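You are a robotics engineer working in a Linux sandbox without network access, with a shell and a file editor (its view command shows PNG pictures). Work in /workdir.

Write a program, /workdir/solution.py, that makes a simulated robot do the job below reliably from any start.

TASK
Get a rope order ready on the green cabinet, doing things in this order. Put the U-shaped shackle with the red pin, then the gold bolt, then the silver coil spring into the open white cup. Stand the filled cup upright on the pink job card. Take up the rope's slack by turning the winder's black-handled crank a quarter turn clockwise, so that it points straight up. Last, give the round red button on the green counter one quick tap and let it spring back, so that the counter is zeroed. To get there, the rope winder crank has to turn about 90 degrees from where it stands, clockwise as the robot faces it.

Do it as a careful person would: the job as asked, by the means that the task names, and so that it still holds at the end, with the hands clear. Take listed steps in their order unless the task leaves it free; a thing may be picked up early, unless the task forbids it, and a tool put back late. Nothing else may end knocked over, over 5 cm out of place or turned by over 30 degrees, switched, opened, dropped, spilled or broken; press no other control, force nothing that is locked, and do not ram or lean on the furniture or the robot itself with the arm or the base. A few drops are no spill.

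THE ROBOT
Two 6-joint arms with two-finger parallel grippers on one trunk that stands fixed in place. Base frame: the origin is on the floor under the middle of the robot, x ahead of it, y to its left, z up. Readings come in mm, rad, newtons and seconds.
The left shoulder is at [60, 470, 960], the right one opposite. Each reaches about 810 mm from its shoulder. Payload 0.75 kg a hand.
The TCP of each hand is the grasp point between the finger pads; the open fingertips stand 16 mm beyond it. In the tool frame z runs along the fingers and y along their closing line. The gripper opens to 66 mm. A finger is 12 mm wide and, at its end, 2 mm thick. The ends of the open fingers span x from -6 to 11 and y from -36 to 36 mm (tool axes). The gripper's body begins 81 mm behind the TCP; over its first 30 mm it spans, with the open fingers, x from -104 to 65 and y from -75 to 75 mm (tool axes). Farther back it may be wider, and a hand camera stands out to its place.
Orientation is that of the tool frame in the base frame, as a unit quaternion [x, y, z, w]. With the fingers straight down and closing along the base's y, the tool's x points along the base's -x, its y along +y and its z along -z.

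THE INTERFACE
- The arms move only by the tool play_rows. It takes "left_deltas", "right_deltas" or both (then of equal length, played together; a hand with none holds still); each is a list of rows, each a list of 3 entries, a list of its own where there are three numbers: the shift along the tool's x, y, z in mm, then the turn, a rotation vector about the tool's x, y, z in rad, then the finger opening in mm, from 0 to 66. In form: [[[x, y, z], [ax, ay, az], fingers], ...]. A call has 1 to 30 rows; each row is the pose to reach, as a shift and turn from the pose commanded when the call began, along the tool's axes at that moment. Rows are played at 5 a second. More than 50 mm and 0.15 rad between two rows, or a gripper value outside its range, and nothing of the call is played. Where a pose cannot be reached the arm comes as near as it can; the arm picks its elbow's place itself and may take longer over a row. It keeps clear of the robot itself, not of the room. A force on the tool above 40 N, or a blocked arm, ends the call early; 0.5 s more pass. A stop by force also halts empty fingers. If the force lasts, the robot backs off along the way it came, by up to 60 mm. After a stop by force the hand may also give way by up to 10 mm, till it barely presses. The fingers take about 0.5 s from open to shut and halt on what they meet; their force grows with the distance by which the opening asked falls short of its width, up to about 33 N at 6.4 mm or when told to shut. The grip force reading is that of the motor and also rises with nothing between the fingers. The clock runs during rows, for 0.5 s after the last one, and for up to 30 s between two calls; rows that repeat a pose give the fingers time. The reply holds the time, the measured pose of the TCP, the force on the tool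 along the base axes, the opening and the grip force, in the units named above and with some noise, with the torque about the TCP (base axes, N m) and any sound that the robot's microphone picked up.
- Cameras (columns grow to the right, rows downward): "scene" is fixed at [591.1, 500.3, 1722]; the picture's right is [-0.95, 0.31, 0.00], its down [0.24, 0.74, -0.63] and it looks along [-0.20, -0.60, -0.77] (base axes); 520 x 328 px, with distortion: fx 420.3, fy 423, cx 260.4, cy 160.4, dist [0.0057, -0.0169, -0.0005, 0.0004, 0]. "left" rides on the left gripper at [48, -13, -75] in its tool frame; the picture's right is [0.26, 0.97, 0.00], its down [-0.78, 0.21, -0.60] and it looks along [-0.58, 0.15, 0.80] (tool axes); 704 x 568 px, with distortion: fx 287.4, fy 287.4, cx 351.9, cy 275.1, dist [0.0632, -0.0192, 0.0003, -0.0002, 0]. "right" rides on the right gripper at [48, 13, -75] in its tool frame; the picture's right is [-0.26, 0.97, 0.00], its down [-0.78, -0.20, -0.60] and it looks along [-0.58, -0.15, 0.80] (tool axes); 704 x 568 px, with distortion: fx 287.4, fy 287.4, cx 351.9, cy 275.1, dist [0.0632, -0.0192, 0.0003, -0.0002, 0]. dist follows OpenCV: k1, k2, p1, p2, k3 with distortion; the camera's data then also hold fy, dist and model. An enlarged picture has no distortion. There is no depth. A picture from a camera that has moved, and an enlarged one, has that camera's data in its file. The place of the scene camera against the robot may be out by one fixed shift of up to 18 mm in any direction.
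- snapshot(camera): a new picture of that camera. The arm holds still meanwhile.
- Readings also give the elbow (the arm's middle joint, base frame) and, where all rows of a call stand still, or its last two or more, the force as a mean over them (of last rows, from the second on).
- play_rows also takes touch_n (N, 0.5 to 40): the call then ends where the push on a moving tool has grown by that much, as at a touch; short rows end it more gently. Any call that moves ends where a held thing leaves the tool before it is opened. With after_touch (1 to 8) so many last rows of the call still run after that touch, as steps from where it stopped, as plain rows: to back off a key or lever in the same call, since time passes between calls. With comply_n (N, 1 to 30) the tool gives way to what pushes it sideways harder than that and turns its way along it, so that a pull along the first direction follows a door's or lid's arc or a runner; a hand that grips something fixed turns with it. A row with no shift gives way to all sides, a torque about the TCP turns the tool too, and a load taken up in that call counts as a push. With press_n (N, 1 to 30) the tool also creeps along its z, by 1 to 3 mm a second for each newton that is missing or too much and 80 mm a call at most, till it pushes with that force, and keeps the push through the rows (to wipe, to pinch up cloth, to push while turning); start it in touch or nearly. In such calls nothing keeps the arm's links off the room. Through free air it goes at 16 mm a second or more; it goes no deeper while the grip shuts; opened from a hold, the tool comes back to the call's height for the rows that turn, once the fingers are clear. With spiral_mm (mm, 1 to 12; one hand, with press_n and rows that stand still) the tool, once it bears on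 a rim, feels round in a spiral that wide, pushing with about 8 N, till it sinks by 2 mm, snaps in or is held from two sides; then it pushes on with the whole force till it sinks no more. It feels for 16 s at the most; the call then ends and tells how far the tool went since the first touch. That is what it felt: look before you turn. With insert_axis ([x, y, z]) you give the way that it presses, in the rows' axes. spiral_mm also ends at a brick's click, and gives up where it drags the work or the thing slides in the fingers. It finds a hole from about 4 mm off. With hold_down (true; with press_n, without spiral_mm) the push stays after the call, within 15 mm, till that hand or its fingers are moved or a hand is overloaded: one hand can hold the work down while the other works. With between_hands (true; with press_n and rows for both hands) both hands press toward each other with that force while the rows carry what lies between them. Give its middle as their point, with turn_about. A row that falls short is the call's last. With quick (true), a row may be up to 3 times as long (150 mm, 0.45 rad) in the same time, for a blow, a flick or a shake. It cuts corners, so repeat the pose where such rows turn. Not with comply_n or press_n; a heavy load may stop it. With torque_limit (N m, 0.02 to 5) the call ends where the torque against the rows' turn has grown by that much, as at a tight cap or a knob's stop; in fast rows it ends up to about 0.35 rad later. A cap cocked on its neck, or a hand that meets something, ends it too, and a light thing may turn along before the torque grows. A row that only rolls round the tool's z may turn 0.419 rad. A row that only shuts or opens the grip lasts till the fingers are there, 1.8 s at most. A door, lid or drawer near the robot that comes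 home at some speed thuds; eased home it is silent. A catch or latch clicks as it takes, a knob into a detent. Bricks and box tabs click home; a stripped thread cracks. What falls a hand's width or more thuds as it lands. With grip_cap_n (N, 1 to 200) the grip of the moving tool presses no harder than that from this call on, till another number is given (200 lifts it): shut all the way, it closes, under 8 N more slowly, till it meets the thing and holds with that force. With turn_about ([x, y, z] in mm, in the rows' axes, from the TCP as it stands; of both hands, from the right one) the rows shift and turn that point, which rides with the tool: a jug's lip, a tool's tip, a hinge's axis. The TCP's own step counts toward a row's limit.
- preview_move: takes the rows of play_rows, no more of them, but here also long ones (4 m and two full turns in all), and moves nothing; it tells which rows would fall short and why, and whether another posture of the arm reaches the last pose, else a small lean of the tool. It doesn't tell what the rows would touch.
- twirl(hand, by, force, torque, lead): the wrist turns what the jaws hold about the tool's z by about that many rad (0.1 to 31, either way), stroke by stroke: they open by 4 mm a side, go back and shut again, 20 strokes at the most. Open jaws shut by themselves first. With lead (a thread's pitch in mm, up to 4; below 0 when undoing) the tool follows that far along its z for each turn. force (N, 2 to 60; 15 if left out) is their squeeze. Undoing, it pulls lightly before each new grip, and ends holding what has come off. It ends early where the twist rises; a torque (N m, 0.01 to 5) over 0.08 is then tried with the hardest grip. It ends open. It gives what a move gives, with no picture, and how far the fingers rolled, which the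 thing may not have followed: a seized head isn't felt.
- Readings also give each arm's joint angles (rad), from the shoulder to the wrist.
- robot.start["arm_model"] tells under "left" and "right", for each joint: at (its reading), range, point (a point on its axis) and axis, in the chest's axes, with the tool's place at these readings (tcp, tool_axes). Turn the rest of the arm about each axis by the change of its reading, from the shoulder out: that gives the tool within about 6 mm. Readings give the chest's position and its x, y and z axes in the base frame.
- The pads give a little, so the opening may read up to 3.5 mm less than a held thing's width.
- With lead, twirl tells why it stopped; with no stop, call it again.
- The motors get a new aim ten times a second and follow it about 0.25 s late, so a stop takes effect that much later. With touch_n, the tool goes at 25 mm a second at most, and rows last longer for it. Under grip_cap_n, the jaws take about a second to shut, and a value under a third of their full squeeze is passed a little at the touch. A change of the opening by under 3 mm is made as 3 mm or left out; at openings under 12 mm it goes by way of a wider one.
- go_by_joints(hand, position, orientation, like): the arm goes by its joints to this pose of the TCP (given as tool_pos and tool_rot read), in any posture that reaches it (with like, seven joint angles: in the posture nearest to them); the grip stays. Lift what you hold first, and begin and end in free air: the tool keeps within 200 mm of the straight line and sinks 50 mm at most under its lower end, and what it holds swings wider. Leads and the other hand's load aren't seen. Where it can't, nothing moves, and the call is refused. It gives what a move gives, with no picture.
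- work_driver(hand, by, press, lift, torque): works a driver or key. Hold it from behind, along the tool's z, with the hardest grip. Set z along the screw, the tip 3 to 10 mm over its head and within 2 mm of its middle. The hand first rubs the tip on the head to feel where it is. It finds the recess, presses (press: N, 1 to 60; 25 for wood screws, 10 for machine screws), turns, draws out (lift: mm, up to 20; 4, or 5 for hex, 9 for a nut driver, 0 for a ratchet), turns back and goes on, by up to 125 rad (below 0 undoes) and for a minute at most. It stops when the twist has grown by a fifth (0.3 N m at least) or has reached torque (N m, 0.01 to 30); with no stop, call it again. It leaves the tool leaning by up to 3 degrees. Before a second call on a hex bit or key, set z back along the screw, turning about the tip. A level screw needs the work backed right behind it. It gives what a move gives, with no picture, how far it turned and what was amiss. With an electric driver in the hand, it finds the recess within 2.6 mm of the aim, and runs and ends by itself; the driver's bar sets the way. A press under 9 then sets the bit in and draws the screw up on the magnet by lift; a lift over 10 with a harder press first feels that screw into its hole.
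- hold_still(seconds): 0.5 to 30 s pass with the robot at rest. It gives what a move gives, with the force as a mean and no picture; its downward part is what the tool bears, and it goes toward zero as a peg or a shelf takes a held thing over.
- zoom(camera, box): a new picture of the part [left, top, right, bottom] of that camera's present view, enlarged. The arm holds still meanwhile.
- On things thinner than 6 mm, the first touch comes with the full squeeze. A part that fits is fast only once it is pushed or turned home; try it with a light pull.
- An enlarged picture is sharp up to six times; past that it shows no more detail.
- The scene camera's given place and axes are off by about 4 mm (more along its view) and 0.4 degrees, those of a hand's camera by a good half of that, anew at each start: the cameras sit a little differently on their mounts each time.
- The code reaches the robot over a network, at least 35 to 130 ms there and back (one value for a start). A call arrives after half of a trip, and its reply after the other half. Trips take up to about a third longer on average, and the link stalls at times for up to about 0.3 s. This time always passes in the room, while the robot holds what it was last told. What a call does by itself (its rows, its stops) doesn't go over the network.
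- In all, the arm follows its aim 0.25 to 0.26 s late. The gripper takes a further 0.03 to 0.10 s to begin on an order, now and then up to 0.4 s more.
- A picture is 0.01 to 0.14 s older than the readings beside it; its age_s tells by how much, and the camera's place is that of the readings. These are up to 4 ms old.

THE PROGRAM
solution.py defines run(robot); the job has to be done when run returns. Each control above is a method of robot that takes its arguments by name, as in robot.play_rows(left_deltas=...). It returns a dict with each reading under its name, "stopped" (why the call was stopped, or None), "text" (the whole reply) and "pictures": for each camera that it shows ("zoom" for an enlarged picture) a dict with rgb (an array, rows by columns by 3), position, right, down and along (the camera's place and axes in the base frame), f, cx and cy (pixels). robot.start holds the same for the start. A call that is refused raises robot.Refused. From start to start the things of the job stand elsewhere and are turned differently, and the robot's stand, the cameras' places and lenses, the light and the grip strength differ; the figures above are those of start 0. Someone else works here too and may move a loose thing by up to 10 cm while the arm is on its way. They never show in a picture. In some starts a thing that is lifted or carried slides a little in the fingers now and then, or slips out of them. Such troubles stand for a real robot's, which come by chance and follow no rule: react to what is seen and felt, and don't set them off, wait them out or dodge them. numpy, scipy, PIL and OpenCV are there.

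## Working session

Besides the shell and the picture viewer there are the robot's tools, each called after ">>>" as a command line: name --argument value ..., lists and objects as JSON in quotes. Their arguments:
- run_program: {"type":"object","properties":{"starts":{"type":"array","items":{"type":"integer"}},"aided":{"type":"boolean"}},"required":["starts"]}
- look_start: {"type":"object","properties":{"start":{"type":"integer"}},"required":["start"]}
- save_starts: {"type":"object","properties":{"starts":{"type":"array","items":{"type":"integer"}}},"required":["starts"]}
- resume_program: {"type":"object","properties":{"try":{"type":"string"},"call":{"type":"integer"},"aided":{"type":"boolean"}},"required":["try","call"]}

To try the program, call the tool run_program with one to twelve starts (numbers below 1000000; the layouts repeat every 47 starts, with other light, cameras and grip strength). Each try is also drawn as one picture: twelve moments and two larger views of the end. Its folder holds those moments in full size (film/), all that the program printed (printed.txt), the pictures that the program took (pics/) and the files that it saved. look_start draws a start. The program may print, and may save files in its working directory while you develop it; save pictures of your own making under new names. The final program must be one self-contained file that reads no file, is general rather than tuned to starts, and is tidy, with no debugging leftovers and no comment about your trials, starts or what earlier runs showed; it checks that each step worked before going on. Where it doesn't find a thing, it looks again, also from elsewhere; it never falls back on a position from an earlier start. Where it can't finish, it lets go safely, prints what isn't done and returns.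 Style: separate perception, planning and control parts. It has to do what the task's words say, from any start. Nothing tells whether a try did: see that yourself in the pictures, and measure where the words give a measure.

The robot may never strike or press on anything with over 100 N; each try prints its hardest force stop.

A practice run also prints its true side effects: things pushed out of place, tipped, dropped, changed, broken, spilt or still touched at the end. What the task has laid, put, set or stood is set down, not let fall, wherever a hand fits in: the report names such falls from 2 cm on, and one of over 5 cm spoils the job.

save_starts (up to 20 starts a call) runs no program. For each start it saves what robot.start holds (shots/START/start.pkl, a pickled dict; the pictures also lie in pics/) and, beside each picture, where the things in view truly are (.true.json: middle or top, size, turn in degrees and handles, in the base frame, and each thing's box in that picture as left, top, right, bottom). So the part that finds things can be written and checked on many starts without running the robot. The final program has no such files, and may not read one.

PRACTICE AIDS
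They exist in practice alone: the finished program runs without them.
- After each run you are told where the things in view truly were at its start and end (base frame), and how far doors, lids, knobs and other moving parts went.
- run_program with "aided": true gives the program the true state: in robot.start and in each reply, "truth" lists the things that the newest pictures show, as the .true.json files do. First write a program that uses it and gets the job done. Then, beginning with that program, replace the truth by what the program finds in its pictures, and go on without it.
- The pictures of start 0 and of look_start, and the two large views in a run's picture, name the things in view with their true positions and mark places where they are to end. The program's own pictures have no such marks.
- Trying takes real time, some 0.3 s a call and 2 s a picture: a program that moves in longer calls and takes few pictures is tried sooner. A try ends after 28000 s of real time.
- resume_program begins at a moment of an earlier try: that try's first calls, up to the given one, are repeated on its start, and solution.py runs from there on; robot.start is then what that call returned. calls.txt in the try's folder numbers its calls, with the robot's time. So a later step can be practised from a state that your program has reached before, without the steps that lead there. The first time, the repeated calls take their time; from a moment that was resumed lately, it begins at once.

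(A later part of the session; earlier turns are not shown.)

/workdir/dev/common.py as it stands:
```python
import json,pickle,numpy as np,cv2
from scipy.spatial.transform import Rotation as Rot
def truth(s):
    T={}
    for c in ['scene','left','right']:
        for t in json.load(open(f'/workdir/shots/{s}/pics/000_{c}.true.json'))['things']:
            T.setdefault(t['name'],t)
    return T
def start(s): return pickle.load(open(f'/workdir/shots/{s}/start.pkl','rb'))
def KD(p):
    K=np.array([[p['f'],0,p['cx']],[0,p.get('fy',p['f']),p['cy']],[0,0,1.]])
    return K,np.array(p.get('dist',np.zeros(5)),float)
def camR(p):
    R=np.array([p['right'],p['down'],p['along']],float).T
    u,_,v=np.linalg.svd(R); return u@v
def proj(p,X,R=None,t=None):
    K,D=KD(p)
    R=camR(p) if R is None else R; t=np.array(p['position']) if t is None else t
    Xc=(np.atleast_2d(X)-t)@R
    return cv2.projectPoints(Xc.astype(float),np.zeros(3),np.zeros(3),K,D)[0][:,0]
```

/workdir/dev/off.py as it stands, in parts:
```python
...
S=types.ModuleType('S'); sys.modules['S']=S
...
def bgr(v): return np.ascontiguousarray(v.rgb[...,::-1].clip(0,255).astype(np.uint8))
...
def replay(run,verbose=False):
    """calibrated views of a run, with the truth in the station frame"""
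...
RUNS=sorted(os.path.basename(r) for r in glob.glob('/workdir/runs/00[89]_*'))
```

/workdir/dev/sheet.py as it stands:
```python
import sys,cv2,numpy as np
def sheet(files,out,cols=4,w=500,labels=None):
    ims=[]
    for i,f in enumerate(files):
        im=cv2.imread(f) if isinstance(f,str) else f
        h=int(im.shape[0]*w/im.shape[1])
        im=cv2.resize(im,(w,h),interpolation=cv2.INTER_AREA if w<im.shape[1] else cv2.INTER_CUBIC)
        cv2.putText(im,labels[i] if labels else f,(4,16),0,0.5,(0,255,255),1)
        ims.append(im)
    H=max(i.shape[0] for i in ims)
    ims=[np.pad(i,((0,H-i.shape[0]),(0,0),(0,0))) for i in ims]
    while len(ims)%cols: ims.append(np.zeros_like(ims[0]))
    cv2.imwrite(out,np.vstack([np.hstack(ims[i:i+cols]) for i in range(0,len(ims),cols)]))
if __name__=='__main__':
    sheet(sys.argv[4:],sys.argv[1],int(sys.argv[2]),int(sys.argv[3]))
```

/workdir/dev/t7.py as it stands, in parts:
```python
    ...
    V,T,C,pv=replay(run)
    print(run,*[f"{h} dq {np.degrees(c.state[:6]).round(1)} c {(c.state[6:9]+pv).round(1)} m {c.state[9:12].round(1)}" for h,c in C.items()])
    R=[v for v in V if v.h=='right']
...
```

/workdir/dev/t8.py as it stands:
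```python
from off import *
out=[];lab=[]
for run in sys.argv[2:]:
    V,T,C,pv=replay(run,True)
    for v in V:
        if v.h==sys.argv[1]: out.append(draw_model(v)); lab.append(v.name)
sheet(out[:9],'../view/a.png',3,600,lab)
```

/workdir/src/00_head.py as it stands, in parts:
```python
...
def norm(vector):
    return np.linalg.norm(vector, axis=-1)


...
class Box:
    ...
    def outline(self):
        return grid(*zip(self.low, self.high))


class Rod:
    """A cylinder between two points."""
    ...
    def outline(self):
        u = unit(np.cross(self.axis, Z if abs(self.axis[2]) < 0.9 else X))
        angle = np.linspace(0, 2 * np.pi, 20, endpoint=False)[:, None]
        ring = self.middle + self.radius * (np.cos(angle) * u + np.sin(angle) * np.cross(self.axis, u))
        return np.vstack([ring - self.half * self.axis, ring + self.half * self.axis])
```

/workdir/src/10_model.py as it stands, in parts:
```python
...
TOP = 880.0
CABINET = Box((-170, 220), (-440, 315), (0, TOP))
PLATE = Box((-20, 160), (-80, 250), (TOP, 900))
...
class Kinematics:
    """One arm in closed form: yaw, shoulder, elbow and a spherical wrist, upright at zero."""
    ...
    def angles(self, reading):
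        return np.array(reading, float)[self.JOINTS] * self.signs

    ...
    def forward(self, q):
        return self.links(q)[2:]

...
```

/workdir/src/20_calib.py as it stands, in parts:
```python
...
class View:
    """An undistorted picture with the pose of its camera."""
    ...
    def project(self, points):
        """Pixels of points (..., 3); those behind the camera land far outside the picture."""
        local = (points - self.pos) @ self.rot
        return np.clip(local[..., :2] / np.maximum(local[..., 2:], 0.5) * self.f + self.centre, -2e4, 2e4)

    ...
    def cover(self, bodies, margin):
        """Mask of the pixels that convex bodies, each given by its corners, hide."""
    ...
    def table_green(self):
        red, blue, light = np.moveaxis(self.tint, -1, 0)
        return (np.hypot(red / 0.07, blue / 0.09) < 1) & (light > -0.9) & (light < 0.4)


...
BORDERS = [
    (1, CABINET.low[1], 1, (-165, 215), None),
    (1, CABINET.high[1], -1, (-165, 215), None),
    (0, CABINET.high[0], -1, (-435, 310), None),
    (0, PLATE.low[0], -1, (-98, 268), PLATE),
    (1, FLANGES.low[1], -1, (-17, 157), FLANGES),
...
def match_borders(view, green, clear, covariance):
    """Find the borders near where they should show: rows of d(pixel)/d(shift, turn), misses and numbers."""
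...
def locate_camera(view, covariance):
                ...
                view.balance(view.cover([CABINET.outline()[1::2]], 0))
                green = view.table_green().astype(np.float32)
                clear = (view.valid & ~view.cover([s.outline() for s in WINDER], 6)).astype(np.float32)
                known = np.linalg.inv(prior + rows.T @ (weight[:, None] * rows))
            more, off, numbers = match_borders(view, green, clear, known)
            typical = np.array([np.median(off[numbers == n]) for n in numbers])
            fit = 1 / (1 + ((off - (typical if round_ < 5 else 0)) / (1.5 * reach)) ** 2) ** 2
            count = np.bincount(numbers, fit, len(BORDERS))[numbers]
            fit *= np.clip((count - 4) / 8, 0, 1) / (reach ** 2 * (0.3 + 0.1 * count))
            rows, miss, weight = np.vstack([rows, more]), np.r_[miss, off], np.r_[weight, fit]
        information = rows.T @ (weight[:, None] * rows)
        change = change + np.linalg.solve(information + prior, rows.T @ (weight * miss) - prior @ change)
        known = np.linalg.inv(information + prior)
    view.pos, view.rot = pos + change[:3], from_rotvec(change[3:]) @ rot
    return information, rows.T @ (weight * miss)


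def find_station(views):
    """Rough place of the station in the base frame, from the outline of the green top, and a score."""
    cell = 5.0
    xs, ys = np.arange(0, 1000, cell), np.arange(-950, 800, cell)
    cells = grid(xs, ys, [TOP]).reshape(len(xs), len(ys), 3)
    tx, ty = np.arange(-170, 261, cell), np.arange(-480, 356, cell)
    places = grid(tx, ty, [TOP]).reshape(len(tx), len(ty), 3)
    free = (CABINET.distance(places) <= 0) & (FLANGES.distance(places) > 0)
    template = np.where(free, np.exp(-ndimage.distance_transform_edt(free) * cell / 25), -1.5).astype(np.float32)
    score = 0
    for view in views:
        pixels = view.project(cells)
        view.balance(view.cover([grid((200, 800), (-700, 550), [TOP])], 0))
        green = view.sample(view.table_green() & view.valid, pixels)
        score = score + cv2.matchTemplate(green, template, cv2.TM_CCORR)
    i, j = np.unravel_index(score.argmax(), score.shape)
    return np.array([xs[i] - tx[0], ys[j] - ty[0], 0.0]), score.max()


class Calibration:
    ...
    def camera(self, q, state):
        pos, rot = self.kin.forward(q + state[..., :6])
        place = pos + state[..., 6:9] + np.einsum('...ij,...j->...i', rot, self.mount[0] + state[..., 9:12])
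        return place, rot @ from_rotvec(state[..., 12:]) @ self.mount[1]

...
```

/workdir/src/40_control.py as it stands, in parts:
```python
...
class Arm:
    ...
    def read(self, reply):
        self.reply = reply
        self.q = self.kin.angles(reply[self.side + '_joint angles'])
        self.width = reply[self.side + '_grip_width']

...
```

View /workdir/view/a.png

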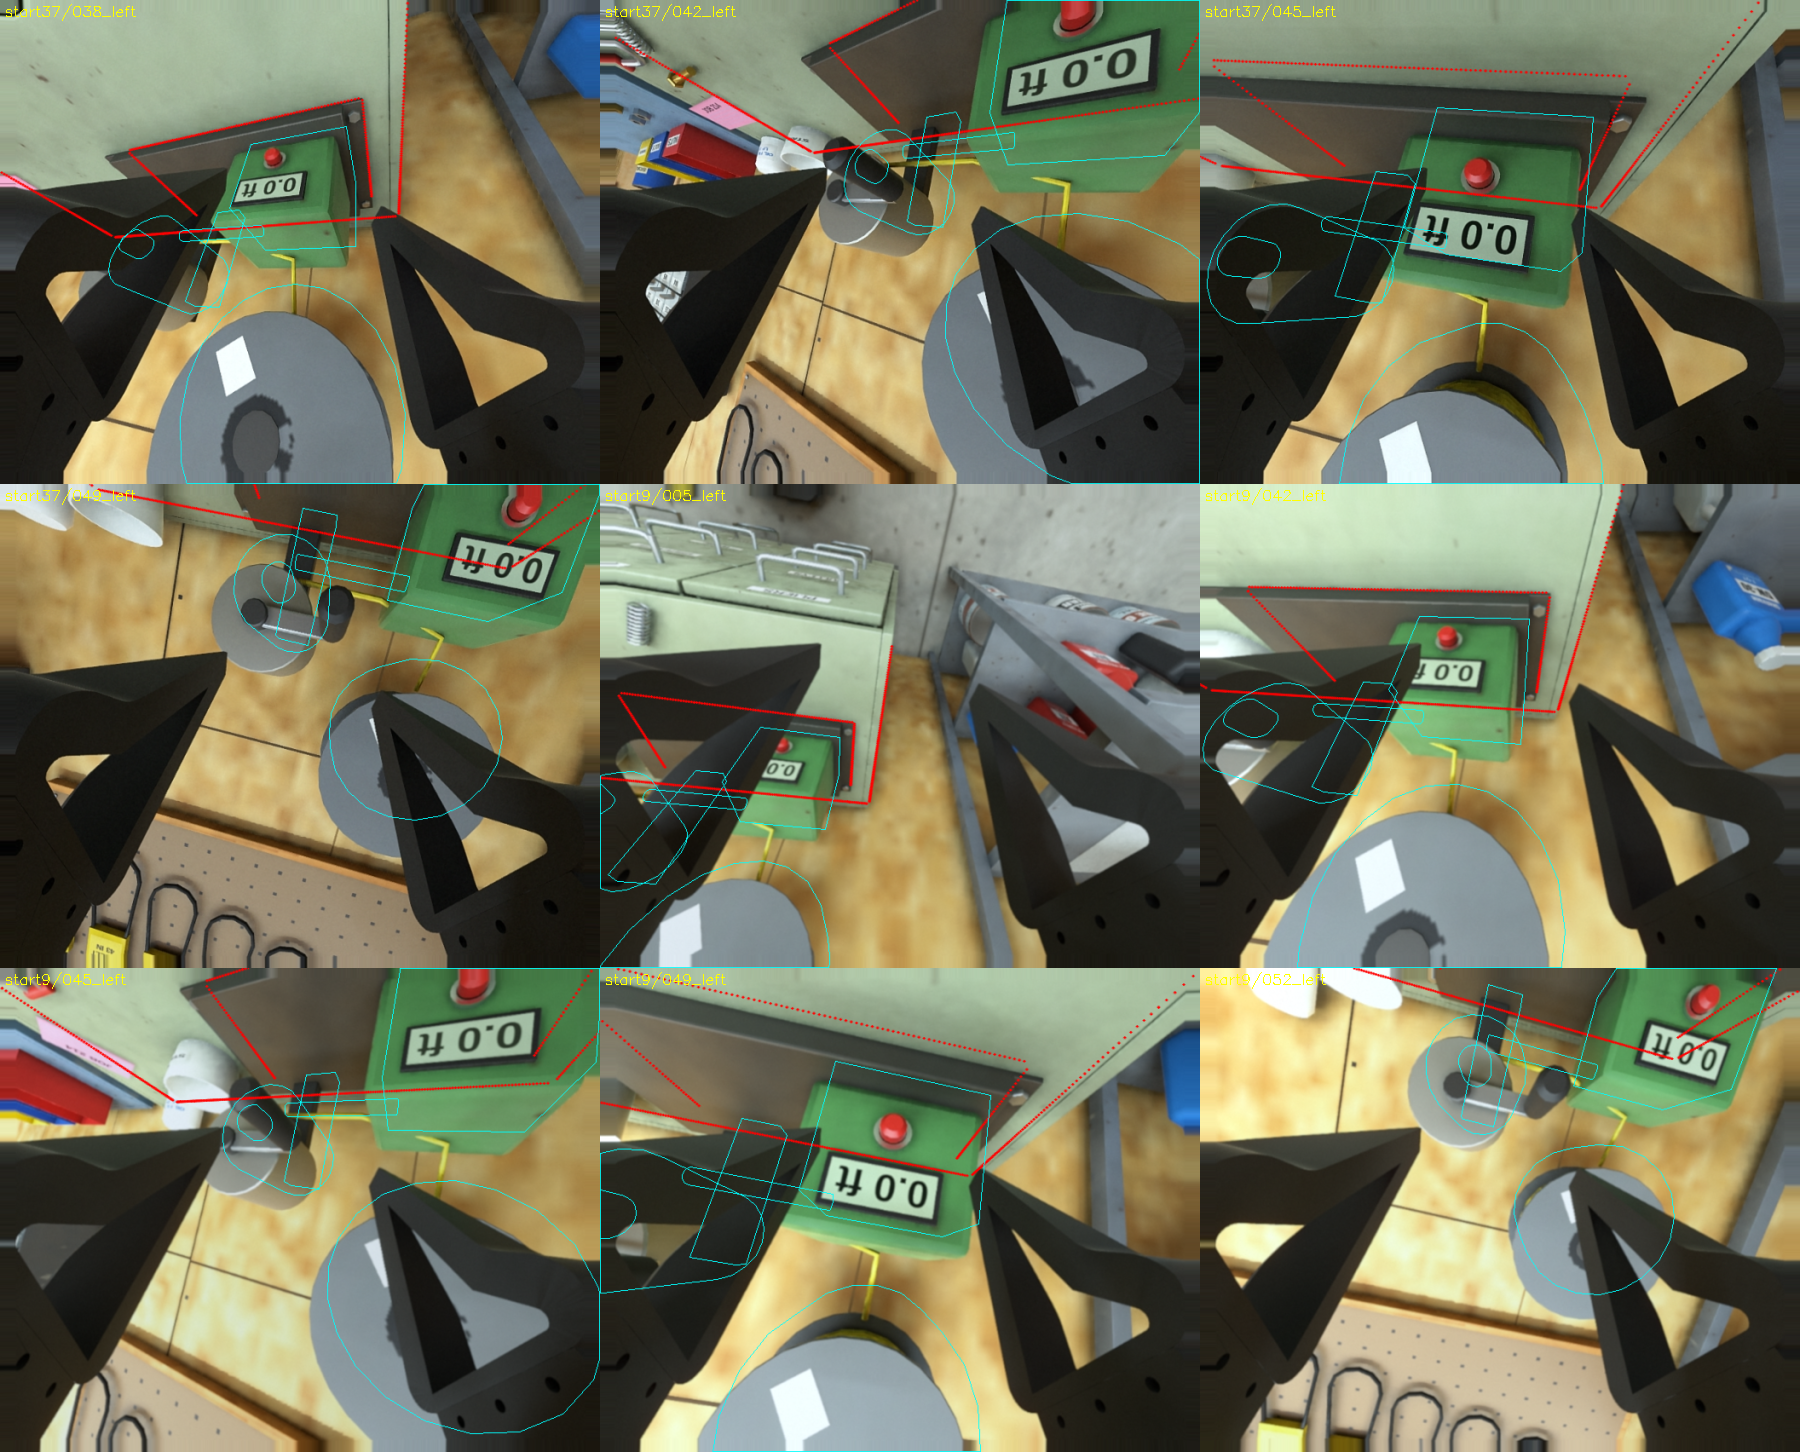

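```bash
cd /workdir; python3 - <<'E'
s=open('src/10_model.py').read()
s=s.replace("(-440, 315)","(-440, 320)")
open('src/10_model.py','w').write(s)
s=open('src/20_calib.py').read()
s=s.replace("""            fit *= np.clip((count - 4) / 8, 0, 1) / (reach ** 2 * (0.3 + 0.1 * count))
""","""            variance = (0.4 ** 2 + (0.5 * norm(more[:, :3])) ** 2) * (count + 5) * reach ** 2
            fit *= np.clip((count - 4) / 8, 0, 1) / variance
""")
s=s.replace("(-435, 310)","(-435, 315)").replace("np.arange(-480, 356, cell)","np.arange(-480, 361, cell)")
open('src/20_calib.py','w').write(s)
E
cd dev; cat > t9.py <<'E'
from off import *
RES={}
for run in RUNS:
    V,T,C,pv=replay(run)
    print(run,*[f"{h} dq {np.degrees(c.state[:6]).round(1)} c {(c.state[6:9]+pv).round(1)} m {c.state[9:12].round(1)}" for h,c in C.items()])
    for v in V:
        v.pos,v.rot=C[v.h].camera(v.q,C[v.h].state)
        clear=(v.valid&~v.cover([s.outline() for s in S.WINDER],6)).astype(np.float32)
        rows,off,num=S.match_borders(v,v.table_green().astype(np.float32),clear,np.diag([1,1,1,0,0,0.]))
        for n in set(num):
            m=num==n; ax=S.BORDERS[n][0]
            if m.sum()>12: RES.setdefault((n,v.h,bool((v.pos[ax]-S.BORDERS[n][1])*S.BORDERS[n][2]>0)),[]).append([np.median(off[m]),np.median(-off[m]/rows[m,ax]),m.sum()])
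        if v.h=='left':
            t=v.tint; red=(t[...,0]>0.7)&v.valid; P=v.project(S.Rod(S.BUTTON,S.BUTTON+[13,0,0],8).outline()); M=cv2.moments(cv2.convexHull(P.astype(np.float32))); c=np.array([M['m10'],M['m01']])/M['m00']
            yy,xx=np.nonzero(red); k=np.hypot(xx-c[0],yy-c[1])<45
            if k.sum()>30 and 30<c[1]<500: RES.setdefault((9,'b',0),[]).append([xx[k].mean()-c[0],yy[k].mean()-c[1],k.sum()/M['m00']])
for k in sorted(RES):
    a=np.array(RES[k]); print(k,len(a),np.median(a,0),a.std(0))
E
python3 t9.py
```

```text
008_start1 left dq [0. 0. 0. 0. 0. 0.] c [-8. 10.  0.] m [0. 0. 0.] right dq [-0.1  0.1 -0.1  0.6 -1.  -0.7] c [-4.1 -0.4  1.4] m [-0.3  2.3  0.2]
008_start16 left dq [0. 0. 0. 0. 0. 0.] c [-8. 10.  0.] m [0. 0. 0.] right dq [-0.3  0.1  0.   0.8  0.4 -2. ] c [ 0.2 -2.   1.6] m [-1.7  0.4  0.2]
008_start40 left dq [0. 0. 0. 0. 0. 0.] c [-8. 10.  0.] m [0. 0. 0.] right dq [-1.2 -0.1 -0.2  3.2 -1.7 -1.5] c [-8.7 -1.4 -1.3] m [-0.4  1.9  0.1]
009_start14 left dq [ 0.7  0.  -0.1 -2.4 -1.5  2.2] c [-5.2  2.2 -0.1] m [ 0.3 -0.1  0.8] right dq [ 0.  -0.1 -0.  -0.2 -2.3  1.6] c [-7.6 -0.1 -0.5] m [-0.8  0.3  0.1]
009_start21 left dq [-0.2  0.  -0.2  0.7 -1.6 -0. ] c [-7.5  0.1 -0.1] m [ 1.6 -0.2 -3.6] right dq [ 0.4 -0.2  0.1 -1.4 -0.4 -2.3] c [-7.6 -1.9  4.3] m [-0.1  1.7  0.5]
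009_start26 left dq [ 0.6 -0.   0.  -2.4 -2.3  2.4] c [-4.3  1.   0.8] m [-0.4 -0.3  0.4] right dq [ 0.4 -0.1  0.  -2.5  0.1 -0. ] c [-3.7  5.   0.7] m [ 0.3 -0.5 -0.2]
009_start30 left dq [-0.9 -0.1 -0.3  3.1  0.2 -1.6] c [-1.5 -2.8 -2. ] m [-0.3 -0.6 -0.4] right dq [ 1.2  0.3 -0.2 -5.2 -0.1  2.5] c [-3.4  4.3 -0.8] m [ 2.1  1.5 -0. ]
009_start37 left dq [ 0.2  0.  -0.1 -1.4  0.7  0. ] c [-1.   4.2 -1.8] m [ 0.4 -0.2  0.2] right dq [ 0.2  0.2  0.1 -0.1 -1.9 -0.4] c [-6.1 -0.8  3.6] m [-3.1  1.3 -0.7]
009_start4 left dq [ 0.5  0.2  0.2 -1.9 -0.9 -2.7] c [-3.   6.2  2.8] m [-0.1  0.8 -2.8] right dq [-1.2 -0.2 -0.   3.6 -1.4  1.8] c [-3.3 -4.1 -0.3] m [-2.4 -1.   1.5]
009_start46 left dq [-0.7 -0.2  0.   2.3  0.   1. ] c [-0.8  0.3  0.6] m [ 0.6 -0.8 -1.9] right dq [ 0.2  0.4 -0.  -0.5  1.6  0.6] c [ 0.4 -2.9  1.1] m [-2.8 -1.   2. ]
009_start9 left dq [-0.4 -0.2 -0.   0.1 -1.5 -4.5] c [-6.9  3.7 -1.4] m [-0.  -0.1 -0.6] right dq [ 0.1  0.2 -0.3 -0.4 -2.1 -0.7] c [-13.4   1.6   2.8] m [ 0.6  2.1 -3. ]
(np.int64(0), 'left', True) 8 [ 0.38  1.76 25.5 ] [0.21 0.99 7.82]
(np.int64(0), 'right', True) 60 [ 0.02  0.02 37.  ] [ 0.49  0.39 16.13]
(np.int64(1), 'left', True) 21 [ 0. -0. 49.] [ 0.69  0.94 19.71]
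(np.int64(1), 'right', True) 7 [ 0.02 -0.11 22.  ] [1.59 6.97 4.55]
(np.int64(2), 'left', True) 5 [-0.53  1.75 61.  ] [ 0.28  0.8  10.38]
(np.int64(2), 'right', True) 53 [ 0.02 -0.05 30.  ] [ 0.4   0.86 16.33]
(np.int64(3), 'left', True) 23 [ 0.04 -0.05 48.  ] [ 0.47  0.41 22.79]
(np.int64(3), 'right', True) 38 [-0.16  0.27 42.  ] [ 2.37  2.85 19.08]
(np.int64(4), 'left', False) 9 [-0.14  0.23 28.  ] [ 1.64  3.54 11.39]
(np.int64(4), 'right', False) 3 [-0.18  0.09 35.  ] [0.84 0.49 5.19]
(np.int64(4), 'right', True) 45 [-0.05  0.06 27.  ] [0.99 1.3  8.25]
(9, 'b', 0) 23 [0.25 1.23 0.94] [1.38 1.31 0.07]
```

```bash
cd /workdir/dev; python3 t8.py right 009_start21 | grep right
```

```text
start21/009_right innov [  5.45 -13.65   1.64] [-1.23 -1.02  2.24]
start21/012_right innov [ 2.18  0.48 -3.15] [ 0.   -0.08  0.21]
start21/016_right innov [-5.79  1.68  5.19] [-0.07  0.02  0.13]
start21/019_right innov [-3.26  0.58  0.69] [-0.01 -0.11 -0.08]
start21/023_right innov [ 0.11  0.13 -1.44] [-0.01  0.06 -0.02]
start21/026_right innov [-0.18  0.07 -0.44] [-0.03  0.02 -0.11]
start21/030_right innov [ 1.46 -1.09  0.62] [ 0.05  0.01 -0.03]
start21/033_right innov [-0.48  0.12  0.21] [-0.04  0.03 -0.01]
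start21/037_right innov [-0.19 -0.45 -0.21] [-0.02  0.07  0.05]
```

View /workdir/view/a.png

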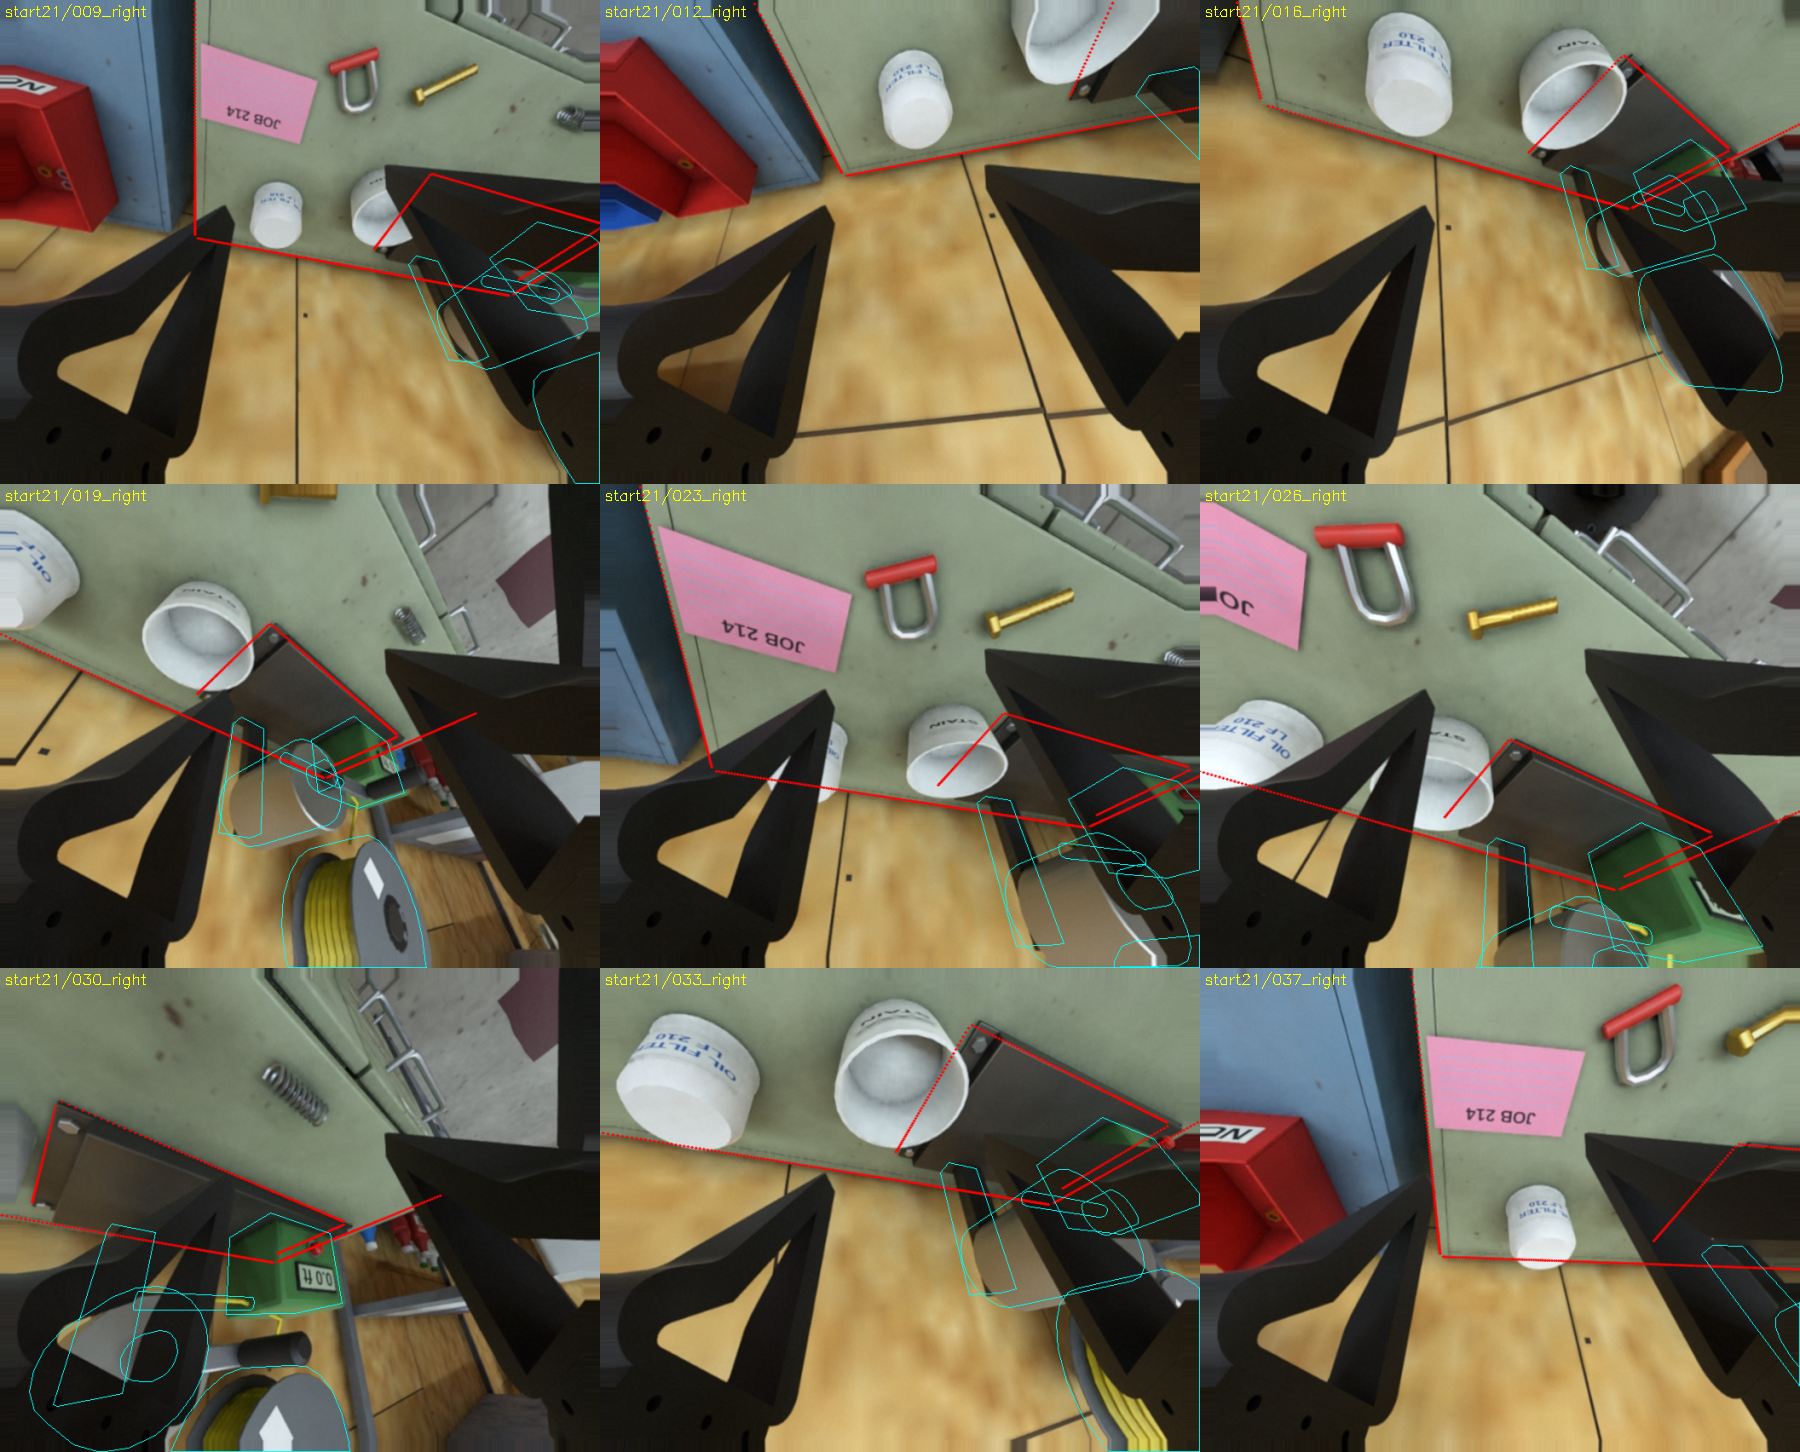

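```bash
cd /workdir/dev; cat > t10.py <<'E'
from off import *
out=[];lab=[];D={}
for s in range(60):
    d=start(s)
    for h in ('left','right'):
        v=S.View(d['pictures'][h]); k=S.Kinematics(d['arm_model'][h],np.array(d['chest position'])); p,R=k.forward(k.angles(d[h+'_joint angles']))
        g=v.rgb.max(2)
        for side in (1,-1):
            c=v.project(p+R@[10,side*33,16]).round().astype(int); a=g[c[1]-30:c[1]+31,c[0]-30:c[0]+31]
            if s in (0,1,3,5,6,8): 
                im=cv2.resize(bgr(v)[c[1]-30:c[1]+31,c[0]-30:c[0]+31],None,fx=4,fy=4,interpolation=cv2.INTER_CUBIC); im=(255*(im/255.)**0.6).astype(np.uint8); cv2.drawMarker(im,(122,122),(0,0,255),0,10); out.append(im); lab.append(f'{s} {h} {side}')
sheet(out,'../view/a.png',8,244,lab)
E
python3 t10.py
```

```text
(no output)
```

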